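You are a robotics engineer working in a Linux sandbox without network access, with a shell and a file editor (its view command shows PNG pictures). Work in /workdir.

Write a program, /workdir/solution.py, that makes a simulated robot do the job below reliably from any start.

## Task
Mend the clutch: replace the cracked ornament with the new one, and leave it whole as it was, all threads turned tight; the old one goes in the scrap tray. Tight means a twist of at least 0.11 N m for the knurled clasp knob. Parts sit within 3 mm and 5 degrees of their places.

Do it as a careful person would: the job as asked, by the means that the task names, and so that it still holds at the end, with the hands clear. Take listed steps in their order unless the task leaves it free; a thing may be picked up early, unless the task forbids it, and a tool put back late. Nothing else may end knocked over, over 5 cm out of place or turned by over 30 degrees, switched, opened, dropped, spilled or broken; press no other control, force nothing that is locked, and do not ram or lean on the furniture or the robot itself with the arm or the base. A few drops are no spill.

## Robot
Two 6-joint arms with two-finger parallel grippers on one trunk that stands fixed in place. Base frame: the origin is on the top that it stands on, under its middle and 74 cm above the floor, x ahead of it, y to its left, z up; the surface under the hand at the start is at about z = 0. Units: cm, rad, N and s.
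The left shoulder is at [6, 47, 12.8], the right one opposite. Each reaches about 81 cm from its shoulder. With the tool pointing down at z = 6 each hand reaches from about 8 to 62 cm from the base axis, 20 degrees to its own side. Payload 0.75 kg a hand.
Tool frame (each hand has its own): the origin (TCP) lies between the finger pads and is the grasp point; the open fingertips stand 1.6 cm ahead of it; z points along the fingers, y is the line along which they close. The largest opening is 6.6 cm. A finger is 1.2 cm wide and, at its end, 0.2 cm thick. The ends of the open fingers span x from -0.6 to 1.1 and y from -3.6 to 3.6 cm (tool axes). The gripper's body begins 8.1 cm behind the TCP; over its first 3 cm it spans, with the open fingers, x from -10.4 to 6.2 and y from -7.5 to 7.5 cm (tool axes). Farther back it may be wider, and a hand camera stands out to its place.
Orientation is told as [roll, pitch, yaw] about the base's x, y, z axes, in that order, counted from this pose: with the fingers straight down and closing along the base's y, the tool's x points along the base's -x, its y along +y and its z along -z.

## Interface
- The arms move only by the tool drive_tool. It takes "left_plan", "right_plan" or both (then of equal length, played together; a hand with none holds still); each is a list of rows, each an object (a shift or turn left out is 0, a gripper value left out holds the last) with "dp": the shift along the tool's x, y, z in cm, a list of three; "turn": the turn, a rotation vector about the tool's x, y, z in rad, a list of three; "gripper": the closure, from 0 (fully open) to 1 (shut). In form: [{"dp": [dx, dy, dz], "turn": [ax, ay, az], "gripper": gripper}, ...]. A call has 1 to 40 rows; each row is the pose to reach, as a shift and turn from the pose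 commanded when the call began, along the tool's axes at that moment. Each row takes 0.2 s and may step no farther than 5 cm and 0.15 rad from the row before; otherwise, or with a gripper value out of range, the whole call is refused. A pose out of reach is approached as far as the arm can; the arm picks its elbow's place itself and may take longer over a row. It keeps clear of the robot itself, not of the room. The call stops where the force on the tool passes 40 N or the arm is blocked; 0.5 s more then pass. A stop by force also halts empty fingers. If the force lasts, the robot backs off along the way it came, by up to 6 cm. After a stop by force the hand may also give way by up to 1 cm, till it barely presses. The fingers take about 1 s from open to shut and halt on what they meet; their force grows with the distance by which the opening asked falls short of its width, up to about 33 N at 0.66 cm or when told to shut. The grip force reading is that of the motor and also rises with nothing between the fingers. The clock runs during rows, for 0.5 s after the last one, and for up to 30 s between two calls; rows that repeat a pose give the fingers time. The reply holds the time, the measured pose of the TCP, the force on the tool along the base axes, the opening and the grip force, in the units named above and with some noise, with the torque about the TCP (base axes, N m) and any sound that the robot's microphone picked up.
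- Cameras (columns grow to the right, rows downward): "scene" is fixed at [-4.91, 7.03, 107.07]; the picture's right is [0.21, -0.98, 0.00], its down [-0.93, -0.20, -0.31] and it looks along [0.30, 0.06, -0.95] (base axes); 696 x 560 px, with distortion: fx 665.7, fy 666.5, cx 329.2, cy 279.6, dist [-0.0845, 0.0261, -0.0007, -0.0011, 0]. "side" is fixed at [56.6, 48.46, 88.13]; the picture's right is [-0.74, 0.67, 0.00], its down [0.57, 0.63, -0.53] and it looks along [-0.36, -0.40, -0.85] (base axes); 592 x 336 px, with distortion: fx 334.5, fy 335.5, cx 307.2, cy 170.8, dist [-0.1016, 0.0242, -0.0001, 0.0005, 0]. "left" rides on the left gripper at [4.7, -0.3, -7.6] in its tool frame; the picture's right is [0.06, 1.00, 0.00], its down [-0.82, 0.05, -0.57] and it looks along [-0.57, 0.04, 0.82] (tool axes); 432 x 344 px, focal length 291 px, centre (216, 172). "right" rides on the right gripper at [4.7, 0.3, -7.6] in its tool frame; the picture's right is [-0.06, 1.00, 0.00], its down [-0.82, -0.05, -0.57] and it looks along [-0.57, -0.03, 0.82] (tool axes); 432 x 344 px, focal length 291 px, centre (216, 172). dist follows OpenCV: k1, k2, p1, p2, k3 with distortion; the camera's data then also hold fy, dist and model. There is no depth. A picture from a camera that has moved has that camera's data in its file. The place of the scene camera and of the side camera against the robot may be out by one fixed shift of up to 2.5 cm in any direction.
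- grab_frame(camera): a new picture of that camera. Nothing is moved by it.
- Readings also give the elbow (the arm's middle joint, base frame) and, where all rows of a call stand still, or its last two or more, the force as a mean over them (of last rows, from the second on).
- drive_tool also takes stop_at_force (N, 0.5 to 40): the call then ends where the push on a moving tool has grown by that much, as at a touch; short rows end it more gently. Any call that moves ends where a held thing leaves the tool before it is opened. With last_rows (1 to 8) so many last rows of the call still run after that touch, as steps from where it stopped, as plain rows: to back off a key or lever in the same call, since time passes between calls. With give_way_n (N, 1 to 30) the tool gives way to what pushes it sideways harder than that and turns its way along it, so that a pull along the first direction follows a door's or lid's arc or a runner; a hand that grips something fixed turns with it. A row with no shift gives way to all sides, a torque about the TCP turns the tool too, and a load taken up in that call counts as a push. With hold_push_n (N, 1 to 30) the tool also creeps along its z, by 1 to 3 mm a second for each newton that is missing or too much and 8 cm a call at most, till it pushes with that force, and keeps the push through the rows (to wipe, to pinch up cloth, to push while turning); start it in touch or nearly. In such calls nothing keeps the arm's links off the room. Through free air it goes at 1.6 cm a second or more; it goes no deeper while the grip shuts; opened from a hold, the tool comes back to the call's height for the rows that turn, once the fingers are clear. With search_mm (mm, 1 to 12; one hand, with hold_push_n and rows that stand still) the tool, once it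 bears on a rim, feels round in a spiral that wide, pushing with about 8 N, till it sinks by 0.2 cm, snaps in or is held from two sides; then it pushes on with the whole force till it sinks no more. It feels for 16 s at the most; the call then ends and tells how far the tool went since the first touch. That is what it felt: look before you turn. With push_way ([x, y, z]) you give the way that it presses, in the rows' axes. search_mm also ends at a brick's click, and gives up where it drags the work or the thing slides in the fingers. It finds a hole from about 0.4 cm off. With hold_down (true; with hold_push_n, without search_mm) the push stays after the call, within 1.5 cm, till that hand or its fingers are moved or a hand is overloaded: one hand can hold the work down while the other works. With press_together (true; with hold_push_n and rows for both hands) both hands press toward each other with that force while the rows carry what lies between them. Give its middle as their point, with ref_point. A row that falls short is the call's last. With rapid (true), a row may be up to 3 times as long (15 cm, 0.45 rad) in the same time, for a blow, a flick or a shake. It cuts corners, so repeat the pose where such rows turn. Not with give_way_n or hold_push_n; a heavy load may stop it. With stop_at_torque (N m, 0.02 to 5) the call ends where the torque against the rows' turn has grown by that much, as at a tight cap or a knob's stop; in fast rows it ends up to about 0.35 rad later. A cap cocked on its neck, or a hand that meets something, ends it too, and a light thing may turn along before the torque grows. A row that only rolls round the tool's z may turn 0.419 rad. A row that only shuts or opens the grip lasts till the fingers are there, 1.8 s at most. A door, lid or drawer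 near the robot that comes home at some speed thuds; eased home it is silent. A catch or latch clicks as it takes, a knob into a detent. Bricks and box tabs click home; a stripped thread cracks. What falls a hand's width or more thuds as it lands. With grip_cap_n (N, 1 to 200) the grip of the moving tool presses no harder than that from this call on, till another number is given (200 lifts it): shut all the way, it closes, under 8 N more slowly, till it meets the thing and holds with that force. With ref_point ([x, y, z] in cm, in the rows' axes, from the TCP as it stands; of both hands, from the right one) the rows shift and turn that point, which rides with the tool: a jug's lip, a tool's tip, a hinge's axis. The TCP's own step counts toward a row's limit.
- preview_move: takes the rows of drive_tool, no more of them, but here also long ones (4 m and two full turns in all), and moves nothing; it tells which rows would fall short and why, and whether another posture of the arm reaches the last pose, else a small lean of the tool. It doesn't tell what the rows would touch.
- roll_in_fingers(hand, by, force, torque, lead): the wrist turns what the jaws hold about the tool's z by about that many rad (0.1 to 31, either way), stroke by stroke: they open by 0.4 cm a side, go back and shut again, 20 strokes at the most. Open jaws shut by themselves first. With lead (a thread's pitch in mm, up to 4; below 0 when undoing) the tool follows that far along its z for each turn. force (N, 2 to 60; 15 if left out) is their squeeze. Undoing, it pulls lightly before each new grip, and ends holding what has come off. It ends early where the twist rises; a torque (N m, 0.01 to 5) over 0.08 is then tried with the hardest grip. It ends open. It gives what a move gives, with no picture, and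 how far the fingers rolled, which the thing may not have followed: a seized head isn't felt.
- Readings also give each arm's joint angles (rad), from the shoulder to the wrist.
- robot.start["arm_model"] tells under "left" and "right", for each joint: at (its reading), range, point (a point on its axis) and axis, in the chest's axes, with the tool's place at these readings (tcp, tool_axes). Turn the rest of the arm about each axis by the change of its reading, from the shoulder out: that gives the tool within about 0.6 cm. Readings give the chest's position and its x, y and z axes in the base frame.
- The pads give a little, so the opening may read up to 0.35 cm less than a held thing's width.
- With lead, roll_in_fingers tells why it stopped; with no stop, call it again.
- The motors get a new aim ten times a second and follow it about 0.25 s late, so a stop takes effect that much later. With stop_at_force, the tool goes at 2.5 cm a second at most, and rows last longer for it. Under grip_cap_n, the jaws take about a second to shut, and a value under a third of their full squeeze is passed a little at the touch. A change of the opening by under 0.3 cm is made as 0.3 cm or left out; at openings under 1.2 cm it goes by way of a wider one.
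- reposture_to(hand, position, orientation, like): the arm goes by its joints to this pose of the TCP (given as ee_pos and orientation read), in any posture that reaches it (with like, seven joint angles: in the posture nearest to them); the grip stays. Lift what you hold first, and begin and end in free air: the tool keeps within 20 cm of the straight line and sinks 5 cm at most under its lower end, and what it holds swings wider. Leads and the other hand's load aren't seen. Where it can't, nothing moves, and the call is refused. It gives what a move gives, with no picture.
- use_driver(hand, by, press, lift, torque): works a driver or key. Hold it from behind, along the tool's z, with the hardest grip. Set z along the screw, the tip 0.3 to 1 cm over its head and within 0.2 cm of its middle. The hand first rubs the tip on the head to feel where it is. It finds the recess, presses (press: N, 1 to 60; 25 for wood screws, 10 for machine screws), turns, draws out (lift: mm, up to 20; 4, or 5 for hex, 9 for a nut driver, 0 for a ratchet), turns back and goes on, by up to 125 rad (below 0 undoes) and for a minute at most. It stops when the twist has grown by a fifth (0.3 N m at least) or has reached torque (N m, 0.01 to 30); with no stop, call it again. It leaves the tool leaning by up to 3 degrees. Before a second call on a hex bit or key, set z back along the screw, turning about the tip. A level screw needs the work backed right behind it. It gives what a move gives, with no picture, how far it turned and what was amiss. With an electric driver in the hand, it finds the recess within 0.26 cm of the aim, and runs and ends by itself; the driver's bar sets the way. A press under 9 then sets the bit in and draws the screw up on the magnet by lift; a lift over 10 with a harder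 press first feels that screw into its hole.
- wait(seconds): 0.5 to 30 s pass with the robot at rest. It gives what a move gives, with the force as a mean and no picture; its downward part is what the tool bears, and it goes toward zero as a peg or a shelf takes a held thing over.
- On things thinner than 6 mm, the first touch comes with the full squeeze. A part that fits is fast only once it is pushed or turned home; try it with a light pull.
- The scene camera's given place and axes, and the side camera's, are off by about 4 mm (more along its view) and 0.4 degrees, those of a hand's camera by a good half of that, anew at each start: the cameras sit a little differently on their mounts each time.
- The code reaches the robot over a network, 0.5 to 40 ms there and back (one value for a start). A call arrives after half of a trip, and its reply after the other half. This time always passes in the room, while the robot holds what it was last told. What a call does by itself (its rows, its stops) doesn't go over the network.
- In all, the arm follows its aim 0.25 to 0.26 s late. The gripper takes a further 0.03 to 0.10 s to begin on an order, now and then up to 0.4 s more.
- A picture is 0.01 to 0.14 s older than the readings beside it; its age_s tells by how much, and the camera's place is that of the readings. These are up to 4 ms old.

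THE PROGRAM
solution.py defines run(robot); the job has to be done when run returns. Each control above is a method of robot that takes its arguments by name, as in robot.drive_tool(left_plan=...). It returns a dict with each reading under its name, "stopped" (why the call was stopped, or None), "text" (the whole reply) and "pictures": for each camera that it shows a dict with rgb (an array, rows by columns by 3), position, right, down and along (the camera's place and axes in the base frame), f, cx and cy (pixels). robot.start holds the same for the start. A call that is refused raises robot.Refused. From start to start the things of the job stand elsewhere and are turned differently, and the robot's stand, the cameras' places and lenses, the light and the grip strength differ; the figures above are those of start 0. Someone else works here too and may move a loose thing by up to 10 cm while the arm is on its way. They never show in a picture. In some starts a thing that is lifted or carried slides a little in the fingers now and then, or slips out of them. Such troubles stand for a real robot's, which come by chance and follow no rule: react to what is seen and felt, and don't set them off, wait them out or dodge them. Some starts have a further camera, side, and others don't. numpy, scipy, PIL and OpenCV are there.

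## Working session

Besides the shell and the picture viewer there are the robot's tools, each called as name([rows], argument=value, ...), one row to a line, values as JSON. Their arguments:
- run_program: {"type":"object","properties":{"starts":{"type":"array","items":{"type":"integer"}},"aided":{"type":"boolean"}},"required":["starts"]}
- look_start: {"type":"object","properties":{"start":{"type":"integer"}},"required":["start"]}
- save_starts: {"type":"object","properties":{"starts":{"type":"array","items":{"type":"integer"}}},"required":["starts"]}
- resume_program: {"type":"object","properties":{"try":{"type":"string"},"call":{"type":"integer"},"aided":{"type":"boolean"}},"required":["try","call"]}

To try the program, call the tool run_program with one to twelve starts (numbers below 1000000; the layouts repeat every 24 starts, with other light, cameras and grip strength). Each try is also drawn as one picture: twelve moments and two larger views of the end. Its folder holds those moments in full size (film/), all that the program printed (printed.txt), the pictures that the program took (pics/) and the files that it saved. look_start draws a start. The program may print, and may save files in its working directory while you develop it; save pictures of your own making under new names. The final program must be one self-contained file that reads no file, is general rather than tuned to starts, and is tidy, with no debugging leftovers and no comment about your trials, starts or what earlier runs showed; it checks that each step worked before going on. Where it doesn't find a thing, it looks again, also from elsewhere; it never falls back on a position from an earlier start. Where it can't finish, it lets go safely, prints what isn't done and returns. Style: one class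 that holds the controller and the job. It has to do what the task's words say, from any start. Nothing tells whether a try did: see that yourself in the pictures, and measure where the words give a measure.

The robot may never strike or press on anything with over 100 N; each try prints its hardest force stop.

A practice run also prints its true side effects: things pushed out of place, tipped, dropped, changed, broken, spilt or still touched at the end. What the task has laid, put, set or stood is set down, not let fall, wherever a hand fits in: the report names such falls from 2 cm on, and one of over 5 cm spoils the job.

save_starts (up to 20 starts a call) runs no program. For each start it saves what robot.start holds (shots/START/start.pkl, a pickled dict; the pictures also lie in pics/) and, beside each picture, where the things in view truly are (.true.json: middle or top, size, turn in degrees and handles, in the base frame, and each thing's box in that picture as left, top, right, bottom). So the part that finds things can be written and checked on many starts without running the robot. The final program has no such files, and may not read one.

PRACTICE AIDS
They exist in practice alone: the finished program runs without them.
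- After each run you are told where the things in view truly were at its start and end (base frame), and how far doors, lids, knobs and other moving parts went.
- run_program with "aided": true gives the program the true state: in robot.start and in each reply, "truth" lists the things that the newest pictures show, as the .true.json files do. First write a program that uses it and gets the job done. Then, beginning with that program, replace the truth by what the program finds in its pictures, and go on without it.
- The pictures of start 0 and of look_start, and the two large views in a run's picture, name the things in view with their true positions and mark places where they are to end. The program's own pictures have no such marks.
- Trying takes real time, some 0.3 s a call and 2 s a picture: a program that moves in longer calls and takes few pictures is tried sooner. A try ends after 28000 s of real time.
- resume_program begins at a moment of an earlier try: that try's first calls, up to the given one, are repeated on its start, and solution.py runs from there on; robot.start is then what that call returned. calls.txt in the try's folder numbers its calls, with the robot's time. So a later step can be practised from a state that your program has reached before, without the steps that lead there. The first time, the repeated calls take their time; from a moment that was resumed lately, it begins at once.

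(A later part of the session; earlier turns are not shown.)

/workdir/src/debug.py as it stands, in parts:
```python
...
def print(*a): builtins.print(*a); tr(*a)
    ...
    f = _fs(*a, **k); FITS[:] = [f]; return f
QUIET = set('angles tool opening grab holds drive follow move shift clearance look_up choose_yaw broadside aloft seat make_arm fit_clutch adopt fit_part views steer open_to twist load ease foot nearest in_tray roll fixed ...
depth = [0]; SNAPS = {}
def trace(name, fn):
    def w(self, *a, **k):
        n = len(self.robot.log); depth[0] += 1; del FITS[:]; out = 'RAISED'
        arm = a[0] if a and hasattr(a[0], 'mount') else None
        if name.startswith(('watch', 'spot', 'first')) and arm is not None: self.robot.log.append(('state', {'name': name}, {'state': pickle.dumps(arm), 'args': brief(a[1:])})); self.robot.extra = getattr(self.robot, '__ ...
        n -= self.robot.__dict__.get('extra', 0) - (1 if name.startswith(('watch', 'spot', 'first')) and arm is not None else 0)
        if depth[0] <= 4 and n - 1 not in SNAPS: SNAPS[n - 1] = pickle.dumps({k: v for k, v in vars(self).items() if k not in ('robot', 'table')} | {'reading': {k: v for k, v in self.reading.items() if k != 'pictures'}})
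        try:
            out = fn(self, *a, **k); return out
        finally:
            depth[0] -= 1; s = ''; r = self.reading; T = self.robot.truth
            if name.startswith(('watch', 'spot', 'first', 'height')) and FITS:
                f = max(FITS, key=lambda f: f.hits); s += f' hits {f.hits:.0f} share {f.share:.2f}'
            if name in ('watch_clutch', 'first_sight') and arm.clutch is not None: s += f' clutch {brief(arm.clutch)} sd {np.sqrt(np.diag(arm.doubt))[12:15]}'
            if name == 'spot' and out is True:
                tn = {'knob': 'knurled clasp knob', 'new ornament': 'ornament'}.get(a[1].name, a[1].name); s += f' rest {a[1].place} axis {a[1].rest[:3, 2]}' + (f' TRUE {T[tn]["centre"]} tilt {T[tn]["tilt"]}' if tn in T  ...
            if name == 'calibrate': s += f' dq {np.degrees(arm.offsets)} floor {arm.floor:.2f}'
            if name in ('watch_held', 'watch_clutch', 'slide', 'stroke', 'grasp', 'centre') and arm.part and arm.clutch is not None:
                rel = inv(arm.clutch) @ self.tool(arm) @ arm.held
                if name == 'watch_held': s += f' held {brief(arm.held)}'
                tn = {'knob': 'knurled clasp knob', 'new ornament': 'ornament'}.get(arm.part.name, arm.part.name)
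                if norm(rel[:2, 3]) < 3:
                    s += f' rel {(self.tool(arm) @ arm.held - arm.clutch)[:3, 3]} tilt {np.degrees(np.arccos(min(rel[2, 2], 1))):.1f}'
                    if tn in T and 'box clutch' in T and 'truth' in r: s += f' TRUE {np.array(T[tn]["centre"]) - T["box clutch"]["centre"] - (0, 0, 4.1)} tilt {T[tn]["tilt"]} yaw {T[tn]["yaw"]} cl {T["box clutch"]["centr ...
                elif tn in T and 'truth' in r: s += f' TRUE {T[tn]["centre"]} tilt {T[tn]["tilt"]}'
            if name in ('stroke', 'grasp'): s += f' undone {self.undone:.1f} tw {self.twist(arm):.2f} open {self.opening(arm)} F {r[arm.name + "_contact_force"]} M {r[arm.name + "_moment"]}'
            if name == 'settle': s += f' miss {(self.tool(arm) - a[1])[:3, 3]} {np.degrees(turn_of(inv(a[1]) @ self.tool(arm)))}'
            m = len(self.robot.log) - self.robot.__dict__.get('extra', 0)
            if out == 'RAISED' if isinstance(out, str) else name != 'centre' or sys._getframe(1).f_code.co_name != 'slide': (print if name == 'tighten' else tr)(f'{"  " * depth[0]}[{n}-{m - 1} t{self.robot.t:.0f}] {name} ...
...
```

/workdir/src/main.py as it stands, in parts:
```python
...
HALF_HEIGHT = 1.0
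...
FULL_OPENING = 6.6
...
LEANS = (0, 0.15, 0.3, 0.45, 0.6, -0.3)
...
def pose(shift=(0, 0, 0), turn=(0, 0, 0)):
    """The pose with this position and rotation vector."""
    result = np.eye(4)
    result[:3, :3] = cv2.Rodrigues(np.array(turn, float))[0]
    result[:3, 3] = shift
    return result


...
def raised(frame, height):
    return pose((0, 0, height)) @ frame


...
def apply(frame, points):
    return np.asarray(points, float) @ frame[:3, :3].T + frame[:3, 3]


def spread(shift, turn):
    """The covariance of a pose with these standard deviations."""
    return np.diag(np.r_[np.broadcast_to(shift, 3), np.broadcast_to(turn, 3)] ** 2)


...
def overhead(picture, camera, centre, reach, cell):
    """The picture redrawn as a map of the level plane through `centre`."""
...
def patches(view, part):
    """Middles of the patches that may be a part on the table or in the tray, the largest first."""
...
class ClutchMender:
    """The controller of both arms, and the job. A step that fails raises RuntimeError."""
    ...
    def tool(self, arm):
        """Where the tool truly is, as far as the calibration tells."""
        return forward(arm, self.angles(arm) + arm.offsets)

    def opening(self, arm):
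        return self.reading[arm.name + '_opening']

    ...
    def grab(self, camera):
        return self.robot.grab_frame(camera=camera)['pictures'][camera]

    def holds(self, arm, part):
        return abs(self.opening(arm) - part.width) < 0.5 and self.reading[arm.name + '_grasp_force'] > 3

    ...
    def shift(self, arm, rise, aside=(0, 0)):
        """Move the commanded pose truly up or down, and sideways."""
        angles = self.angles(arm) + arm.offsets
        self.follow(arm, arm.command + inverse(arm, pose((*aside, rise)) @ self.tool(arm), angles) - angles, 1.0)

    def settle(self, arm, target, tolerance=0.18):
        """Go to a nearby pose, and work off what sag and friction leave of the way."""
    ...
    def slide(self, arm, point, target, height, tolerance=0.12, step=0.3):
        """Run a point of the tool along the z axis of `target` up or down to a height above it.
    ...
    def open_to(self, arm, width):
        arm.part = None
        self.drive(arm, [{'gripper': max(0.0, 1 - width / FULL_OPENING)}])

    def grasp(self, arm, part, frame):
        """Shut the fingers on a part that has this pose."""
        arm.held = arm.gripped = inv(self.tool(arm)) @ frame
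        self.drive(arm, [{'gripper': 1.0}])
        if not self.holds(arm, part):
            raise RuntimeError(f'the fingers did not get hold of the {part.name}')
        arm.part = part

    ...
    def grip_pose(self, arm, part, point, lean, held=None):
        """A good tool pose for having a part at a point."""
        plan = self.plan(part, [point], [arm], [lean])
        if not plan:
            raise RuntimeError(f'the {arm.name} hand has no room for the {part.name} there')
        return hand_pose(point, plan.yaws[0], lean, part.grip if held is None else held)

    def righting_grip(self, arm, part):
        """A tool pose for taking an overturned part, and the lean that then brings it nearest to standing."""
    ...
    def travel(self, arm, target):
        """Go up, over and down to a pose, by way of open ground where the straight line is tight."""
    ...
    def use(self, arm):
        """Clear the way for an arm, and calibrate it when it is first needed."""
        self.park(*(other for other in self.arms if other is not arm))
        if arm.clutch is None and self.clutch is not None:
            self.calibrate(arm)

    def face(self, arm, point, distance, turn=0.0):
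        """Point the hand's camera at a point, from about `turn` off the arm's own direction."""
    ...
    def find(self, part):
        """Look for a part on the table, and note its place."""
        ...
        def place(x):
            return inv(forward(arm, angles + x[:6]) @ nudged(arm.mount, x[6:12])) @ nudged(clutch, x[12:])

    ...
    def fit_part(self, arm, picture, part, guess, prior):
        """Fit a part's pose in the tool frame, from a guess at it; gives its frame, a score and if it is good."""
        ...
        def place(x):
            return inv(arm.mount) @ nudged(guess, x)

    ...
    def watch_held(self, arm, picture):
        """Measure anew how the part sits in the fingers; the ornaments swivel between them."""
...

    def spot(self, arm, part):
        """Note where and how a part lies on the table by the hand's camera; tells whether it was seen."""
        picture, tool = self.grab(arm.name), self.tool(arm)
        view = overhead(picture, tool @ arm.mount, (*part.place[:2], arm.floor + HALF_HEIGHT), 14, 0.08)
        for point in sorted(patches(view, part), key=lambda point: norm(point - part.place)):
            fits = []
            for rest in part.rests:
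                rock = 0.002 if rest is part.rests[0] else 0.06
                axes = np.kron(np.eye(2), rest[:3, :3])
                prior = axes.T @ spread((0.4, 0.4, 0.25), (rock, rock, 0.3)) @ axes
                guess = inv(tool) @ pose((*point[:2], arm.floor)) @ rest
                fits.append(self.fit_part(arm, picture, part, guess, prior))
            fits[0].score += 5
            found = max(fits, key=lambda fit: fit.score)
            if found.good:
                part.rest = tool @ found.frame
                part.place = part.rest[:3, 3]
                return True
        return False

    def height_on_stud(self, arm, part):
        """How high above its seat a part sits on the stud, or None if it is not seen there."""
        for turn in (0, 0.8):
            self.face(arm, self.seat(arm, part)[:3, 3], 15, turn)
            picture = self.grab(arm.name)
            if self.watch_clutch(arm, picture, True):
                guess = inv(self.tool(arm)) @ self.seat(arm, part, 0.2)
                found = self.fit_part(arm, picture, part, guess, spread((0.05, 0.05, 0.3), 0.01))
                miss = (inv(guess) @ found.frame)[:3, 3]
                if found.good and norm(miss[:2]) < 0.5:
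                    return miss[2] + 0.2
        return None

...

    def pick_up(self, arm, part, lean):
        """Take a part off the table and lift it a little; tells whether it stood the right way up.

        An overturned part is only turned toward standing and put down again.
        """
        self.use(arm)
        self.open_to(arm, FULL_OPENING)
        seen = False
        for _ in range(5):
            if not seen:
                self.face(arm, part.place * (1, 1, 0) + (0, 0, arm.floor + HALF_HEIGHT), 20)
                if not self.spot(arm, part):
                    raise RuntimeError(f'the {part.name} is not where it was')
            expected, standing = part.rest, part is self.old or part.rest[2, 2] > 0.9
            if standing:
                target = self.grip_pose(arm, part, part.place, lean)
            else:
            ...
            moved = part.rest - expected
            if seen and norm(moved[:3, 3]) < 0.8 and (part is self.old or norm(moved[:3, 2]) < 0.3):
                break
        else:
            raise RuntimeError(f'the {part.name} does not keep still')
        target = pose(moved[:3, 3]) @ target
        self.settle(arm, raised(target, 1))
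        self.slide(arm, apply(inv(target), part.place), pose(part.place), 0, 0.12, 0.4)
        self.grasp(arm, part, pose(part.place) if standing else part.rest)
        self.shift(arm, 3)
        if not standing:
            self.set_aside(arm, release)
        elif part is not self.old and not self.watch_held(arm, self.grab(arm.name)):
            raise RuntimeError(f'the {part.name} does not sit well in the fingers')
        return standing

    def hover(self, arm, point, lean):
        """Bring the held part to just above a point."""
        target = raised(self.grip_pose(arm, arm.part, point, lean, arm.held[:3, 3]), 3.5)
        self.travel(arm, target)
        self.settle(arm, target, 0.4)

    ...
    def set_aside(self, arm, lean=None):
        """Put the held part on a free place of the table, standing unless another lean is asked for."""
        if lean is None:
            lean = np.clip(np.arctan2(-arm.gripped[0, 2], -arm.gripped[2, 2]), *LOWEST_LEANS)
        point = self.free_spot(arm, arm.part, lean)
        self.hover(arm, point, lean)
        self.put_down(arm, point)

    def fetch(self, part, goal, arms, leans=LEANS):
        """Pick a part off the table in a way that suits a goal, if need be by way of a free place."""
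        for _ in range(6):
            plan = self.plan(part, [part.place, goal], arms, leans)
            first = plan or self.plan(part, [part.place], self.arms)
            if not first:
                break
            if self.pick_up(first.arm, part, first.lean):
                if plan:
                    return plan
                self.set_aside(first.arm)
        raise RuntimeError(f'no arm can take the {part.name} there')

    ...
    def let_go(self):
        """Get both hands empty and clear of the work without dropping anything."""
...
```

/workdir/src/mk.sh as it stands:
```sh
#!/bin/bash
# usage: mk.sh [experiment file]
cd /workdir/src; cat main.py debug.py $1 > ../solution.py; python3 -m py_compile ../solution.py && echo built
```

View /workdir/runs/021_start2/film.png

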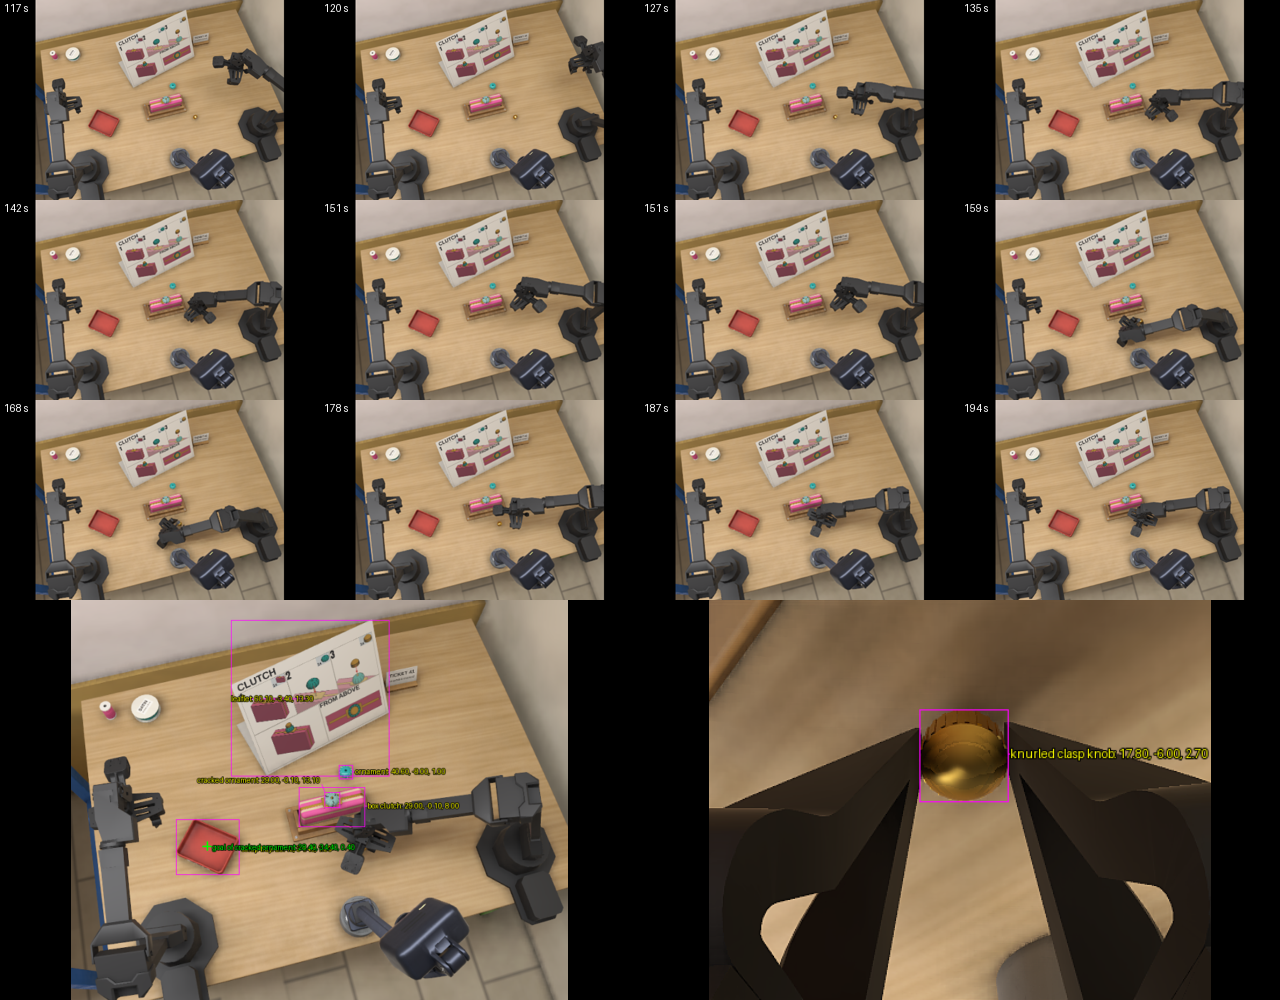

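```bash
cd /workdir; cat > src/e4.py <<'E'

RESUME = ('019_start2', 75)
FAKE = [True]
_spot = ClutchMender.spot
def fake_spot(self, arm, part):
    ok = _spot(self, arm, part)
    if ok and FAKE[0]:
        part.rest = part.rest @ pose(turn=(np.pi, 0, 0))
        if part.rest[2, 2] > 0.9: raise StopIteration
    return ok
ClutchMender.spot = fake_spot
def experiment(job):
    arm = job.arms[1]
    for part in (job.knob, job.new):
        job.find(part)
        FAKE[0] = True
        try:
            for _ in range(4): job.pick_up(arm, part, 0)
        except StopIteration: pass
        except RuntimeError as e: print('ERR', e); job.let_go()
        FAKE[0] = False
        print('--- now real')
        try:
            job.find(part)
            job.fetch(part, apply(job.clutch, (0, 0, part.seat)), [arm], [0] if part is job.knob else LEANS)
            job.set_aside(arm)
        except RuntimeError as e: print('ERR', e); job.let_go()
E
src/mk.sh e4.py
```

```text
built
```

resume_program(try="019_start2", call=75, aided=true)

```text
start 2: the program ran to its end; ended at 331 s after 159 calls; force stops 0; side effects: none; picture: runs/022_start2/film.png
truly, at the start (base frame, cm): ornament middle [40.6, -8.0, 1.0], turned 121.0 degrees; knurled clasp knob middle [29.0, 0.0, 15.1], turned -90.0 degrees; cracked ornament middle [29.0, 0.0, 13.1], turned -90.0 degrees; scrap tray top [28.4, 34.4, 0.4], turned -128.0 degrees; box clutch middle [29.0, 0.0, 8.0], turned -90.0 degrees; scrap tray middle [28.4, 34.4, 1.3], turned -128.0 degrees; leaflet middle [60.1, -3.4, 13.3], turned -75.0 degrees
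truly, at the end (base frame, cm): ornament middle [22.9, -16.2, 1.0], turned -116.0 degrees; knurled clasp knob middle [18.7, -8.0, 1.0], turned -69.0 degrees; cracked ornament middle [29.0, -0.1, 13.1], turned -90.0 degrees; scrap tray top [28.4, 34.4, 0.4], turned -128.0 degrees; box clutch middle [29.0, -0.1, 8.0], turned -90.0 degrees; scrap tray middle [28.4, 34.4, 1.3], turned -128.0 degrees; leaflet middle [60.1, -3.4, 13.3], turned -75.0 degrees
--- now real
ERR the knob does not keep still
ERR the fingers did not get hold of the new ornament
--- now real
real 158 cpu 12 sim 330.6
```

```bash
cd /workdir; cat runs/022_start2/trace.txt | grep -v "travel\|park\|use(\|plan(\|grip_pose" | cut -c1-200
```

```text
  [1-1 t0] search(knob,1.00,[29.89 -0.65  0.  ],..) -> [ 20.88 -15.43   1.  ]
[1-1 t0] find(knob) -> None
  [3-4 t125] face(right,[ 20.88 -15.43   1.2 ],20) -> None
  [5-5 t125] spot(right,knob) -> True hits 73 share 0.91 rest [ 20.49 -14.74   1.23] axis [0.86 0.48 0.17] TRUE [19.6, -14.7, 1.2] tilt 83
  [6-5 t125] righting_grip(right,knob) -> [T[ 20.08 -14.97   1.92]z[27.8 15.5],0.95]
  [10-12 t137] settle(right,T[ 20.08 -14.97   4.92]z[27.8 15.5],0.30) -> None miss [ 0.01 -0.13 -0.25] [-0.33 -0.64  0.26]
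  [13-13 t137] spot(right,knob) -> True hits 66 share 0.82 rest [ 20.35 -14.82   1.42] axis [0.85 0.48 0.2 ] TRUE [19.6, -14.7, 1.2] tilt 83
  [14-15 t139] settle(right,T[ 19.93 -15.05   3.12]z[27.8 15.5]) -> None miss [ 0.06  0.07 -0.07] [-0.07 -0.1   0.36]
  [16-18 t142] slide(right,[0.   0.   0.84],T[ 20.35 -14.82   1.42]z[0. 0.],0,0.12,0.40) -> True
  [19-19 t143] grasp(right,knob,T[ 20.35 -14.82   1.42]z[-48.9 -27.6]) -> None TRUE [19.6, -14.6, 1.2] tilt 84 undone 42.0 tw 0.00 open 2.31 F [1.2, 1.1, 3.3] M [-0.04, 0.03, -0.01]
    [21-20 t144] free_spot(right,knob,0.95) -> [19.42 -8.37  1.2 ]
      [25-25 t158] settle(right,T[18.69 -8.44  5.19]z[46.6  1.7],0.40) -> None miss [-0.11  0.11 -0.28] [ 0.47  0.41 -0.68]
    [21-25 t158] hover(right,[19.42 -8.37  1.2 ],0.95) -> None
      [26-35 t166] slide(right,[-0.03  0.04  0.88],T[19.42 -8.37  1.2 ]z[0. 0.],-1.50,0.40,0.40) -> False TRUE [18.8, -8.0, 1.3] tilt 175
    [26-37 t168] put_down(right,[19.42 -8.37  1.2 ]) -> None
  [21-37 t168] set_aside(right,0.95) -> None
[2-37 t168] pick_up(right,knob,0) -> False
  [39-42 t180] face(right,[19.47 -8.14  1.2 ],20) -> None
  [43-43 t180] spot(right,knob) -> True hits 70 share 0.88 rest [19.54 -8.42  1.14] axis [ 0.04  0.07 -1.  ] TRUE [18.7, -8.0, 1.0] tilt 179
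[38-43 t180] pick_up(right,knob,0) -> RAISED
--- now real
  [44-46 t185] search(knob,1.00,[19.54 -8.42  1.14],..) -> [20.04 -8.8   1.  ]
[44-46 t185] find(knob) -> None
    [48-49 t190] face(right,[20.04 -8.8   1.2 ],20) -> None
    [50-50 t190] spot(right,knob) -> True hits 73 share 0.91 rest [19.5  -8.39  1.12] axis [ 0.02  0.06 -1.  ] TRUE [18.7, -8.0, 1.0] tilt 179
    [51-50 t190] righting_grip(right,knob) -> [T[18.71 -8.74  2.14]z[29.5 12.2],0.95]
    [55-56 t202] settle(right,T[18.71 -8.74  5.14]z[29.5 12.2],0.30) -> None miss [-0.1  -0.06 -0.1 ] [-0.18  0.04 -0.02]
    [57-57 t202] spot(right,knob) -> True hits 79 share 0.99 rest [19.48 -8.24  1.53] axis [ 0. -0.  1.] TRUE [18.7, -8.0, 1.0] tilt 179
    [59-60 t207] settle(right,T[19.38 -8.23  5.38]z[-0.  0.],0.30) -> None miss [ 0.03 -0.1  -0.16] [-0.49 -0.01  0.03]
    [61-61 t207] spot(right,knob) -> True hits 67 share 0.84 rest [19.63 -8.41  1.12] axis [-0.01  0.05 -1.  ] TRUE [18.7, -8.0, 1.0] tilt 179
    [62-61 t207] righting_grip(right,knob) -> [T[18.85 -8.75  2.14]z[29.5 12.2],0.95]
    [63-64 t212] settle(right,T[18.85 -8.75  5.14]z[29.5 12.2],0.30) -> None miss [ 0.11  0.03 -0.13] [-0.    0.27 -0.02]
    [65-65 t212] spot(right,knob) -> True hits 79 share 0.99 rest [19.46 -8.31  1.43] axis [0. 0. 1.] TRUE [18.7, -8.0, 1.0] tilt 179
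    [67-68 t217] settle(right,T[19.36 -8.3   5.28]z[-0.  0.],0.30) -> None miss [-0.1  -0.09 -0.13] [0.04 0.   0.31]
    [69-69 t217] spot(right,knob) -> True hits 67 share 0.84 rest [19.63 -8.39  1.11] axis [-0.08 -0.01 -1.  ] TRUE [18.7, -8.0, 1.0] tilt 179
    [70-69 t217] righting_grip(right,knob) -> [T[18.87 -8.71  2.13]z[29.5 12.2],0.95]
    [71-72 t222] settle(right,T[18.87 -8.71  5.13]z[29.5 12.2],0.30) -> None miss [-0.11 -0.08 -0.02] [ 0.05  0.1  -0.18]
    [73-73 t222] spot(right,knob) -> True hits 80 share 1.00 rest [19.34 -8.28  1.48] axis [ 0. -0.  1.] TRUE [18.7, -8.0, 1.0] tilt 179
  [47-73 t222] pick_up(right,knob,0) -> RAISED
[47-73 t222] fetch(knob,[29.99 -0.65 15.44],[right],[0]) -> RAISED
ERR the knob does not keep still
[74-78 t233] let_go() -> None
  [79-79 t233] search(new ornament,1.00,None,..) -> [41.78 -8.67  1.  ]
[79-79 t233] find(new ornament) -> None
  [81-82 t239] face(right,[41.78 -8.67  1.2 ],20) -> None
  [83-83 t239] spot(right,new ornament) -> True hits 5 share 0.67 rest [41.46 -8.83  1.32] axis [-0.  0.  1.] TRUE [40.6, -8.0, 1.0] tilt 0
  [84-83 t239] righting_grip(right,new ornament) -> [T[41.83 -9.71  2.17]z[-15.4  37.2],0.95]
  [88-89 t252] settle(right,T[41.83 -9.71  5.17]z[-15.4  37.2],0.30) -> None miss [-0.09  0.15  0.19] [-0.31  0.36 -0.58]
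  [90-90 t252] spot(right,new ornament) -> True hits 4 share 0.67 rest [41.52 -8.94  1.24] axis [-0.  0.  1.] TRUE [41.3, -8.4, 1.0] tilt 0
  [91-96 t256] settle(right,T[41.88 -9.82  3.09]z[-15.4  37.2]) -> None miss [0.12 0.11 0.02] [-0.1  -0.21 -0.34]
  [97-104 t262] slide(right,[0.08 0.   1.27],T[41.52 -8.94  1.24]z[0. 0.],0,0.12,0.40) -> True
  [105-105 t264] grasp(right,new ornament,T[41.52 -8.94  1.24]z[ 0. -0.]) -> RAISED undone 42.0 tw -0.01 open 0.0 F [0.6, -0.6, 1.7] M [-0.08, 0.05, 0.06]
[80-105 t264] pick_up(right,new ornament,0) -> RAISED
ERR the fingers did not get hold of the new ornament
[106-109 t273] let_go() -> None
--- now real
  [110-110 t273] search(new ornament,1.00,[41.52 -8.94  1.24],..) -> [ 49.68 -12.83   1.  ]
[110-110 t273] find(new ornament) -> None
    [112-113 t279] face(right,[ 49.68 -12.83   1.2 ],20) -> None
    [114-114 t279] spot(right,new ornament) -> True hits 4 share 0.56 rest [ 49.25 -13.09   1.38] axis [-0.  0.  1.] TRUE [48.5, -12.1, 1.0] tilt 0
    [118-119 t289] settle(right,T[ 48.78 -13.05   5.23]z[16.9 -1.3],0.30) -> None miss [-0.02  0.1   0.14] [0.06 0.15 0.01]
    [120-120 t289] spot(right,new ornament) -> True hits 4 share 0.57 rest [ 49.19 -13.25   1.27] axis [-0.  0.  1.] TRUE [48.5, -12.1, 1.0] tilt 0
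    [121-124 t293] settle(right,T[ 48.72 -13.21   3.12]z[16.9 -1.3]) -> None miss [ 0.05 -0.11 -0.01] [-0.43 -0.05  0.24]
    [125-138 t303] slide(right,[0.2  0.   0.95],T[ 49.19 -13.25   1.27]z[0. 0.],0,0.12,0.40) -> True
    [139-139 t304] grasp(right,new ornament,T[ 49.19 -13.25   1.27]z[0. 0.]) -> None TRUE [48.5, -12.2, 1.0] tilt 0 undone 42.0 tw 0.01 open 3.6 F [0.3, -0.2, 1.7] M [0.0, -0.15, 0.01]
    [142-141 t305] watch_held(right,..) -> True hits 17 share 0.68 held T[0.23 0.   0.51]z[17.4 -0.1] TRUE [48.1, -12.6, 2.4] tilt 2
  [111-141 t305] pick_up(right,new ornament,-0.30) -> True
[111-141 t305] fetch(new ornament,[30.   -0.65 13.44],[right],[0,0.15,0.30,0.45,0.60,-0.30]) -> {arm=right lean=-0.30 yaws=[3.06,3.19]}
  [142-141 t305] free_spot(right,new ornament,-0.30) -> [ 23.62 -16.77   1.2 ]
    [146-147 t320] settle(right,T[ 23.81 -17.09   5.12]z[-8.4 14.9],0.40) -> None miss [ 0.03 -0.11 -0.09] [-0.12 -0.27  0.09]
  [142-147 t320] hover(right,[ 23.62 -16.77   1.2 ],-0.30) -> None
    [148-157 t327] slide(right,[0.23 0.   0.51],T[ 23.62 -16.77   1.2 ]z[0. 0.],-1.50,0.40,0.40) -> False TRUE [23.0, -16.1, 1.0] tilt 0
  [148-159 t331] put_down(right,[ 23.62 -16.77   1.2 ]) -> None
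[142-159 t331] set_aside(right) -> None
real 158 cpu 12 sim 330.6
```

```bash
cd /workdir; python3 - <<'E'
p='src/main.py'; s=open(p).read()
def rep(a,b):
    global s
    assert s.count(a)==1,(s.count(a),a)
    s=s.replace(a,b)
a=s.index('    def spot(self, arm, part):'); b=s.index('    def height_on_stud')
s=s[:a]+'''    def fit_resting(self, arm, picture, part, guess):
        """Fit the pose of a part that lies on the table; if it stands, it stands straight."""
        rock = 0.002 if guess[2, 2] > 0.9 else 0.06
        axes = np.kron(np.eye(2), guess[:3, :3])
        prior = axes.T @ spread((0.4, 0.4, 0.25), (rock, rock, 0.3)) @ axes
        found = self.fit_part(arm, picture, part, inv(self.tool(arm)) @ guess, prior)
        found.frame = self.tool(arm) @ found.frame
        return found

    def spot(self, arm, part):
        """Note where and which way up a part lies, from straight above; tells whether it was seen."""
        picture, level = self.grab(arm.name), arm.floor + HALF_HEIGHT
        view = overhead(picture, self.tool(arm) @ arm.mount, (*part.place[:2], level), 14, 0.08)
        for point in sorted(patches(view, part), key=lambda point: norm(point - part.place)):
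            fits = [self.fit_resting(arm, picture, part, pose((*point[:2], arm.floor)) @ rest) for rest in part.rests]
            fits[0].score += 5
            found = max(fits, key=lambda fit: fit.score)
            if found.good:
                part.rest, part.place = found.frame, found.frame[:3, 3]
                return True
        return False

    def stays(self, arm, part):
        """Measure a spotted part's place anew; tells whether it still lies there."""
        found = self.fit_resting(arm, self.grab(arm.name), part, part.rest)
        if not found.good or norm((found.frame - part.rest)[:2, 3]) > 0.8:
            return False
        part.rest, part.place = found.frame, found.frame[:3, 3]
        return True

'''+s[b:]
a=s.index('        seen = False\n        for _ in range(5):'); b=s.index('        self.grasp(arm, part, pose(part.place) if standing')
s=s[:a]+'''        for _ in range(4):
            self.face(arm, np.r_[part.place[:2], arm.floor + HALF_HEIGHT], 20)
            if not self.spot(arm, part):
                raise RuntimeError(f'the {part.name} is not where it was')
            standing = part is self.old or part.rest[2, 2] > 0.9
            if standing:
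                target = self.grip_pose(arm, part, part.place, lean)
            else:
                target, release = self.righting_grip(arm, part)
            if self.reach_table(arm, part, target):
                break
            self.shift(arm, 3)
        else:
            raise RuntimeError(f'the {part.name} does not keep still')
'''+s[b:]
rep('''    def pick_up(self, arm, part, lean):''','''    def reach_table(self, arm, part, target):
        """Put the open fingers round a spotted part; tells whether it is still there."""
        expected = part.place
        self.travel(arm, raised(target, 3))
        self.settle(arm, raised(target, 3), 0.3)
        if not self.stays(arm, part):
            return False
        self.settle(arm, pose(part.place - expected) @ raised(target, 1))
        self.slide(arm, apply(inv(target), expected), pose(part.place), 0, 0.12, 0.4)
        return self.stays(arm, part)

    def pick_up(self, arm, part, lean):''')
open(p,'w').write(s)
p='src/debug.py'; s=open(p).read()
s=s.replace("('watch', 'spot', 'first'","('watch', 'spot', 'stays', 'first'").replace("name == 'spot' and out is True","name in ('spot', 'stays') and out is True").replace("'angles tool ","'fit_resting angles tool ")
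open(p,'w').write(s)
E
cat >> src/e4.py <<'E'
_stays = ClutchMender.stays
def fake_stays(self, arm, part):
    if FAKE[0]: part.rest = part.rest @ pose(turn=(np.pi, 0, 0))
    ok = _stays(self, arm, part)
    if FAKE[0]: part.rest = part.rest @ pose(turn=(np.pi, 0, 0))
    return ok
ClutchMender.stays = fake_stays
E
src/mk.sh e4.py
```

```text
built
```

resume_program(try="019_start2", call=75, aided=true)

```text
start 2: the program ran to its end; ended at 507 s after 314 calls; force stops 0; side effects: none; picture: runs/023_start2/film.png
truly, at the start (base frame, cm): ornament middle [40.6, -8.0, 1.0], turned 121.0 degrees; knurled clasp knob middle [29.0, 0.0, 15.1], turned -90.0 degrees; cracked ornament middle [29.0, 0.0, 13.1], turned -90.0 degrees; scrap tray top [28.4, 34.4, 0.4], turned -128.0 degrees; box clutch middle [29.0, 0.0, 8.0], turned -90.0 degrees; scrap tray middle [28.4, 34.4, 1.3], turned -128.0 degrees; leaflet middle [60.1, -3.4, 13.3], turned -75.0 degrees
truly, at the end (base frame, cm): ornament middle [18.6, -8.0, 1.0], turned -144.0 degrees; knurled clasp knob middle [21.8, -0.2, 1.2], turned -20.0 degrees; cracked ornament middle [29.0, -0.1, 13.1], turned -90.0 degrees; scrap tray top [28.4, 34.4, 0.4], turned -128.0 degrees; box clutch middle [29.0, -0.1, 8.0], turned -90.0 degrees; scrap tray middle [28.4, 34.4, 1.3], turned -128.0 degrees; leaflet middle [60.1, -3.4, 13.3], turned -75.0 degrees
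--- now real
ERR the right hand has no room for the knob there
--- now real
real 307 cpu 16 sim 507.1
```

```bash
cd /workdir; cat runs/023_start2/trace.txt | grep -v "travel\|park\|use(\|plan(\|grip_pose\|settle\|hover\|face" | cut -c1-200
```

```text
  [1-1 t0] search(knob,1.00,[29.89 -0.65  0.  ],..) -> [ 20.88 -15.43   1.  ]
[1-1 t0] find(knob) -> None
  [5-5 t125] spot(right,knob) -> True hits 66 share 0.82 rest [ 20.49 -14.79   1.28] axis [0.86 0.48 0.18] TRUE [19.6, -14.7, 1.2] tilt 83
  [6-5 t125] righting_grip(right,knob) -> [T[ 20.08 -15.02   1.98]z[27.8 15.7],0.95]
    [12-12 t137] stays(right,knob) -> True hits 69 share 0.86 rest [ 20.37 -14.97   1.28] axis [0.86 0.48 0.2 ] TRUE [19.6, -14.7, 1.2] tilt 83
    [16-22 t144] slide(right,[0.   0.   0.85],T[ 20.37 -14.97   1.28]z[0. 0.],0,0.12,0.40) -> True
    [23-23 t144] stays(right,knob) -> True hits 63 share 0.79 rest [ 20.33 -14.92   1.44] axis [0.85 0.49 0.21] TRUE [19.6, -14.7, 1.2] tilt 83
  [6-23 t144] reach_table(right,knob,T[ 20.08 -15.02   1.98]z[27.8 15.7]) -> True
  [24-24 t146] grasp(right,knob,T[ 20.33 -14.92   1.44]z[-48.6 -27.8]) -> None TRUE [19.7, -14.8, 1.2] tilt 85 undone 42.0 tw 0.03 open 2.29 F [1.0, 1.0, 3.2] M [-0.06, -0.03, -0.01]
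    [26-25 t147] free_spot(right,knob,0.95) -> [19.42 -8.37  1.2 ]
      [31-40 t169] slide(right,[ 0.08 -0.12  0.73],T[19.42 -8.37  1.2 ]z[0. 0.],-1.50,0.40,0.40) -> False TRUE [18.8, -7.9, 1.3] tilt 173
    [31-42 t172] put_down(right,[19.42 -8.37  1.2 ]) -> None
  [26-42 t172] set_aside(right,0.95) -> None
[2-42 t172] pick_up(right,knob,0) -> False
  [48-48 t183] spot(right,knob) -> True hits 70 share 0.88 rest [19.63 -8.13  1.07] axis [-0.03 -0.01 -1.  ] TRUE [18.8, -7.8, 1.0] tilt 170
[43-48 t183] pick_up(right,knob,0) -> RAISED
--- now real
  [49-51 t188] search(knob,1.00,[19.63 -8.13  1.07],..) -> [20.13 -8.54  1.  ]
[49-51 t188] find(knob) -> None
    [55-55 t194] spot(right,knob) -> True hits 77 share 0.96 rest [19.61 -8.15  0.99] axis [-0.02 -0.02 -1.  ] TRUE [18.8, -7.8, 1.0] tilt 170
    [56-55 t194] righting_grip(right,knob) -> [T[18.83 -8.47  2.  ]z[29.5 12.2],0.95]
      [61-61 t205] stays(right,knob) -> True hits 75 share 0.94 rest [19.53 -8.05  1.03] axis [-0.1  -0.08 -0.99] TRUE [18.8, -7.8, 1.0] tilt 170
      [71-74 t214] slide(right,[0.13 0.   1.31],T[19.53 -8.05  1.03]z[0. 0.],0,0.12,0.40) -> True
      [75-75 t214] stays(right,knob) -> True hits 72 share 0.90 rest [19.5  -8.09  0.95] axis [-0.11 -0.12 -0.99] TRUE [18.8, -7.8, 1.0] tilt 170
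    [56-75 t214] reach_table(right,knob,T[18.83 -8.47  2.  ]z[29.5 12.2]) -> True
    [76-76 t216] grasp(right,knob,T[19.5  -8.09  0.95]z[-6.3 -6.9]) -> None TRUE [18.8, -7.9, 1.0] tilt 172 undone 42.0 tw 0.05 open 2.41 F [0.1, -1.8, 1.0] M [0.0, 0.06, 0.07]
      [78-77 t217] free_spot(right,knob,0.95) -> [19.42 -8.37  1.2 ]
        [84-95 t240] slide(right,[ 0.09 -0.04  1.24],T[19.42 -8.37  1.2 ]z[0. 0.],-1.50,0.40,0.40) -> False TRUE [18.5, -8.0, 1.3] tilt 85
      [84-98 t244] put_down(right,[19.42 -8.37  1.2 ]) -> None
    [78-98 t244] set_aside(right,0.95) -> None
  [52-98 t244] pick_up(right,knob,0) -> False
    [104-104 t255] spot(right,knob) -> True hits 66 share 0.82 rest [18.52 -8.09  1.34] axis [ 0.98 -0.09  0.16] TRUE [17.5, -7.9, 1.2] tilt 90
    [105-104 t255] righting_grip(right,knob) -> [T[17.98 -8.04  2.32]z[-9.7  0.9],-0.78]
      [110-110 t264] stays(right,knob) -> False hits 0 share 0.00
    [105-110 t264] reach_table(right,knob,T[17.98 -8.04  2.32]z[-9.7  0.9]) -> False
    [115-115 t273] spot(right,knob) -> True hits 66 share 0.82 rest [22.96 -0.16  1.74] axis [-0. -0.  1.] TRUE [21.8, -0.2, 1.2] tilt 90
  [99-115 t273] pick_up(right,knob,0) -> RAISED
[52-115 t273] fetch(knob,[29.99 -0.65 15.44],[right],[0]) -> RAISED
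ERR the right hand has no room for the knob there
[116-119 t279] let_go() -> None
  [120-120 t279] search(new ornament,1.00,None,..) -> [41.78 -8.68  1.  ]
[120-120 t279] find(new ornament) -> None
  [124-124 t285] spot(right,new ornament) -> True hits 4 share 0.33 rest [41.48 -8.82  1.4 ] axis [-0.  0.  1.] TRUE [40.6, -8.0, 1.0] tilt 0
  [125-124 t285] righting_grip(right,new ornament) -> [T[41.84 -9.7   2.24]z[-15.4  37.2],0.95]
    [134-134 t300] stays(right,new ornament) -> True hits 18 share 0.66 rest [41.45 -8.89  1.3 ] axis [-0.  0.  1.] TRUE [40.6, -8.0, 1.0] tilt 0
    [144-157 t317] slide(right,[0.08 0.   1.27],T[41.45 -8.89  1.3 ]z[0. 0.],0,0.12,0.40) -> True
    [158-158 t317] stays(right,new ornament) -> True hits 18 share 0.67 rest [41.39 -8.86  1.23] axis [-0.  0.  1.] TRUE [40.6, -8.0, 1.0] tilt 0
  [125-158 t317] reach_table(right,new ornament,T[41.84 -9.7   2.24]z[-15.4  37.2]) -> True
  [159-159 t318] grasp(right,new ornament,T[41.39 -8.86  1.23]z[ 0. -0.]) -> None TRUE [40.6, -7.8, 1.0] tilt 0 undone 42.0 tw -0.04 open 3.45 F [0.8, 0.8, 2.7] M [-0.09, 0.06, 0.03]
    [161-160 t320] free_spot(right,new ornament,0.95) -> [19.42 -8.37  1.2 ]
      [166-175 t338] slide(right,[0.18 0.04 1.2 ],T[19.42 -8.37  1.2 ]z[0. 0.],-1.50,0.40,0.40) -> False TRUE [19.1, -8.0, 1.8] tilt 102
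    [166-178 t342] put_down(right,[19.42 -8.37  1.2 ]) -> None
  [161-178 t342] set_aside(right,0.95) -> None
[121-178 t342] pick_up(right,new ornament,0) -> False
  [184-184 t353] spot(right,new ornament) -> True hits 4 share 0.44 rest [16.05 -7.98  0.9 ] axis [-0.01  0.01 -1.  ] TRUE [18.1, -8.2, 1.7] tilt 102
[179-184 t353] pick_up(right,new ornament,0) -> RAISED
--- now real
  [185-187 t358] search(new ornament,1.00,[16.05 -7.98  0.9 ],..) -> [16.54 -8.61  1.  ]
[185-187 t358] find(new ornament) -> None
    [191-191 t364] spot(right,new ornament) -> True hits 5 share 0.50 rest [16.1  -7.98  1.1 ] axis [-0.02  0.01 -1.  ] TRUE [18.1, -8.2, 1.7] tilt 102
    [192-191 t364] righting_grip(right,new ornament) -> [T[16.11 -7.14  2.11]z[ -0.  -31.9],0.95]
      [196-196 t371] stays(right,new ornament) -> True hits 6 share 0.86 rest [16.08 -8.18  0.95] axis [-0.   -0.01 -1.  ] TRUE [18.1, -8.2, 1.7] tilt 102
      [199-201 t375] slide(right,[0.14 0.01 1.31],T[16.08 -8.18  0.95]z[0. 0.],0,0.12,0.40) -> True
      [202-202 t375] stays(right,new ornament) -> True hits 2 share 0.40 rest [16.09 -8.13  0.98] axis [ 0.01  0.01 -1.  ] TRUE [18.1, -8.2, 1.7] tilt 102
    [192-202 t375] reach_table(right,new ornament,T[16.11 -7.14  2.11]z[ -0.  -31.9]) -> True
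    [203-203 t376] grasp(right,new ornament,T[16.09 -8.13  0.98]z[0.5 0.7]) -> None TRUE [15.2, -7.7, 1.0] tilt 179 undone 42.0 tw 0.07 open 3.41 F [1.3, 5.3, 4.7] M [-0.12, 0.09, 0.02]
      [205-204 t378] free_spot(right,new ornament,0.95) -> [19.42 -8.37  1.2 ]
        [211-219 t398] slide(right,[0.21 0.04 1.29],T[19.42 -8.37  1.2 ]z[0. 0.],-1.50,0.40,0.40) -> False TRUE [18.5, -8.1, 1.8] tilt 92
      [211-222 t402] put_down(right,[19.42 -8.37  1.2 ]) -> None
    [205-222 t402] set_aside(right,0.95) -> None
  [188-222 t402] pick_up(right,new ornament,0) -> False
    [228-228 t414] spot(right,new ornament) -> True hits 5 share 0.50 rest [21.45 -8.47  0.93] axis [-0.01  0.01 -1.  ] TRUE [20.5, -8.2, 1.0] tilt 180
    [229-228 t414] righting_grip(right,new ornament) -> [T[20.51 -8.47  1.77]z[40.3 -0. ],0.95]
      [233-233 t423] stays(right,new ornament) -> True hits 4 share 0.83 rest [21.23 -8.55  1.09] axis [-0.   -0.01 -1.  ] TRUE [20.5, -8.2, 1.0] tilt 180
      [243-248 t434] slide(right,[ 0.08 -0.    1.27],T[21.23 -8.55  1.09]z[0. 0.],0,0.12,0.40) -> True
      [249-249 t434] stays(right,new ornament) -> True hits 3 share 0.67 rest [21.25 -8.56  1.07] axis [ 0.01 -0.01 -1.  ] TRUE [20.5, -8.2, 1.0] tilt 180
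    [229-249 t434] reach_table(right,new ornament,T[20.51 -8.47  1.77]z[40.3 -0. ]) -> True
    [250-250 t436] grasp(right,new ornament,T[21.25 -8.56  1.07]z[ 0.5 -0.4]) -> None TRUE [20.4, -8.3, 1.0] tilt 179 undone 42.0 tw 0.05 open 3.4 F [1.4, -1.0, 2.4] M [-0.01, 0.04, 0.06]
      [252-251 t437] free_spot(right,new ornament,0.95) -> [19.42 -8.37  1.2 ]
        [257-267 t457] slide(right,[ 0.17 -0.11  1.19],T[19.42 -8.37  1.2 ]z[0. 0.],-1.50,0.40,0.40) -> False TRUE [18.4, -7.8, 1.8] tilt 81
      [257-270 t461] put_down(right,[19.42 -8.37  1.2 ]) -> None
    [252-270 t461] set_aside(right,0.95) -> None
  [223-270 t461] pick_up(right,new ornament,0) -> False
    [276-276 t473] spot(right,new ornament) -> True hits 4 share 0.50 rest [16.22 -8.56  1.36] axis [ 0. -0.  1.] TRUE [15.3, -8.3, 1.0] tilt 0
      [282-282 t479] stays(right,new ornament) -> True hits 20 share 0.75 rest [16.21 -8.68  1.29] axis [-0. -0.  1.] TRUE [15.3, -8.3, 1.0] tilt 0
      [289-293 t487] slide(right,[0.2  0.   0.95],T[16.21 -8.68  1.29]z[0. 0.],0,0.12,0.40) -> True
      [294-294 t487] stays(right,new ornament) -> True hits 16 share 0.72 rest [16.12 -8.59  1.34] axis [-0. -0.  1.] TRUE [15.3, -8.3, 1.0] tilt 0
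    [277-294 t487] reach_table(right,new ornament,T[16.27 -8.37  2.31]z[0. 0.]) -> True
    [295-295 t488] grasp(right,new ornament,T[16.12 -8.59  1.34]z[0. 0.]) -> None TRUE [15.3, -8.3, 1.0] tilt 0 undone 42.0 tw 0.01 open 3.65 F [-0.5, -0.3, 4.4] M [0.05, 0.0, 0.01]
    [298-297 t490] watch_held(right,..) -> True hits 16 share 0.75 held T[0.13 0.01 0.82]z[ 1.  -0.1] TRUE [15.2, -9.0, 2.8] tilt 2
  [271-297 t490] pick_up(right,new ornament,0) -> True
[188-297 t490] fetch(new ornament,[30.   -0.65 13.44],[right],[0,0.15,0.30,0.45,0.60,-0.30]) -> {arm=right lean=0 yaws=[3.04,-0.11]}
  [298-297 t490] free_spot(right,new ornament,-0.00) -> [19.42 -8.37  1.2 ]
    [300-312 t504] slide(right,[0.13 0.01 0.82],T[19.42 -8.37  1.2 ]z[0. 0.],-1.50,0.40,0.40) -> False TRUE [18.6, -7.9, 1.0] tilt 0
  [300-314 t507] put_down(right,[19.42 -8.37  1.2 ]) -> None
[298-314 t507] set_aside(right) -> None
real 307 cpu 16 sim 507.1
```

```bash
cd /workdir/dev; cat v1.py; python3 v1.py 023_start2 104 115 55 5; ls /workdir/runs/023_start2/pics | head
```

```text
from lg import *
st,F=frames(sys.argv[1]); ns=[int(a) for a in sys.argv[2:]]
save('/tmp/m.png',grid([f.p['rgb'] for f in F if f.n in ns],3))
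print([f.n for f in F])
[1, 5, 12, 23, 48, 51, 55, 61, 75, 104, 110, 115, 120, 124, 134, 158, 184, 187, 191, 196, 202, 228, 233, 249, 276, 282, 294, 297]
096_scene.json
096_scene.png
100_right.json
100_right.png
109_right.json
109_right.png
121_right.json
121_right.png
150_right.json
150_right.png
```

View /tmp/m.png

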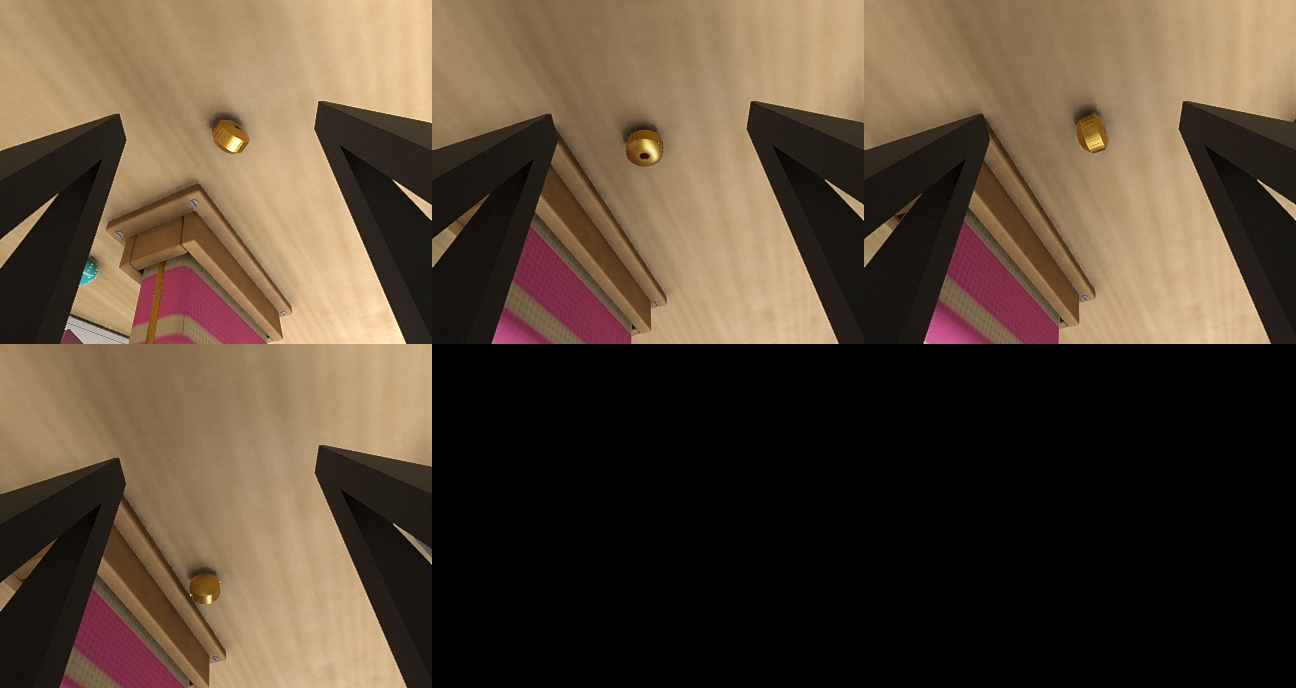

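```bash
cd /workdir; python3 - <<'E'
p='src/main.py'; s=open(p).read()
def rep(a,b):
    global s
    assert s.count(a)==1,(s.count(a),a)
    s=s.replace(a,b)
a=s.index('    def pick_up(self, arm, part, lean):'); b=s.index('    def hover(self')
s=s[:a]+'''    def pick_up(self, arm, part, lean):
        """Take a part off the table and lift it a little; tells whether the hand now has it.

        A part that has moved is only looked up, and an overturned one only turned toward standing.
        """
        self.use(arm)
        self.open_to(arm, FULL_OPENING)
        expected = np.r_[part.place[:2], arm.floor + HALF_HEIGHT]
        self.face(arm, expected, 20)
        if not self.spot(arm, part):
            raise RuntimeError(f'the {part.name} is not where it was')
        if norm(part.place - expected) > 3 or not self.plan(part, [part.place], [arm], [lean]):
            return False
        standing = part is self.old or part.rest[2, 2] > 0.9
        if standing:
            target = self.grip_pose(arm, part, part.place, lean)
        else:
            target, release = self.righting_grip(arm, part)
        if not self.reach_table(arm, part, target):
            self.shift(arm, 3)
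            return False
        self.grasp(arm, part, pose(part.place) if standing else part.rest)
        self.shift(arm, 3)
        if not standing:
            self.set_aside(arm, release)
        elif part is not self.old and not self.watch_held(arm, self.grab(arm.name)):
            raise RuntimeError(f'the {part.name} does not sit well in the fingers')
        return standing

'''+s[b:]
rep('''        for _ in range(6):
            plan = self.plan(part, [part.place, goal], arms, leans)''','''        for _ in range(12):
            plan = self.plan(part, [part.place, goal], arms, leans)''')
open(p,'w').write(s)
E
grep -n "def righting_grip" -A18 src/main.py
```

```text
725:    def righting_grip(self, arm, part):
726-        """A tool pose for taking an overturned part, and the lean that then brings it nearest to standing."""
727-        heading, tilt = np.arctan2(part.rest[1, 2], part.rest[0, 2]), np.arccos(part.rest[2, 2])
728-        ways = [(heading, tilt), (heading + np.pi, -tilt)]
729-        if tilt > 2.3:
730-            ways = [(yaw, np.pi) for yaw in np.arange(0, 2 * np.pi, np.pi / 8)]
731-        choices = []
732-        for (yaw, turn), lean in product(ways, np.linspace(LOWEST_LEANS[0], 0.55, 8)):
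733-            frame = hand_pose(apply(part.rest, WAIST), yaw, lean, (0.35, 0, 1.0))
734-            release = np.clip(lean + turn, *LOWEST_LEANS)
735-            merit = self.ease(arm, frame, 4.5) + 4 * min(abs(release - lean), abs(turn) - 0.2) - 0.5 * abs(lean)
736-            choices.append((merit, frame, release))
737-        merit, frame, release = max(choices, key=lambda choice: choice[0])
738-        if merit == -np.inf:
739-            raise RuntimeError(f'the {arm.name} hand has no room to set the {part.name} upright')
740-        return frame, release
741-
742-    def nearest(self, point):
743-        return min(self.arms, key=lambda arm: norm((point - arm.points[0])[:2]))
```

```bash
cd /workdir; python3 - <<'E'
p='src/main.py'; s=open(p).read()
def rep(a,b):
    global s
    assert s.count(a)==1,(s.count(a),a)
    s=s.replace(a,b)
rep("ways = [(heading, tilt), (heading + np.pi, -tilt)]","ways = [(heading, tilt), (heading + np.pi, -tilt), (heading + np.pi / 2, 0), (heading - np.pi / 2, 0)]")
rep("return abs(self.opening(arm) - part.width) < 0.5 and","return -1.1 < self.opening(arm) - part.width < 0.5 and")
open(p,'w').write(s)
E
src/mk.sh
```

```text
built
```

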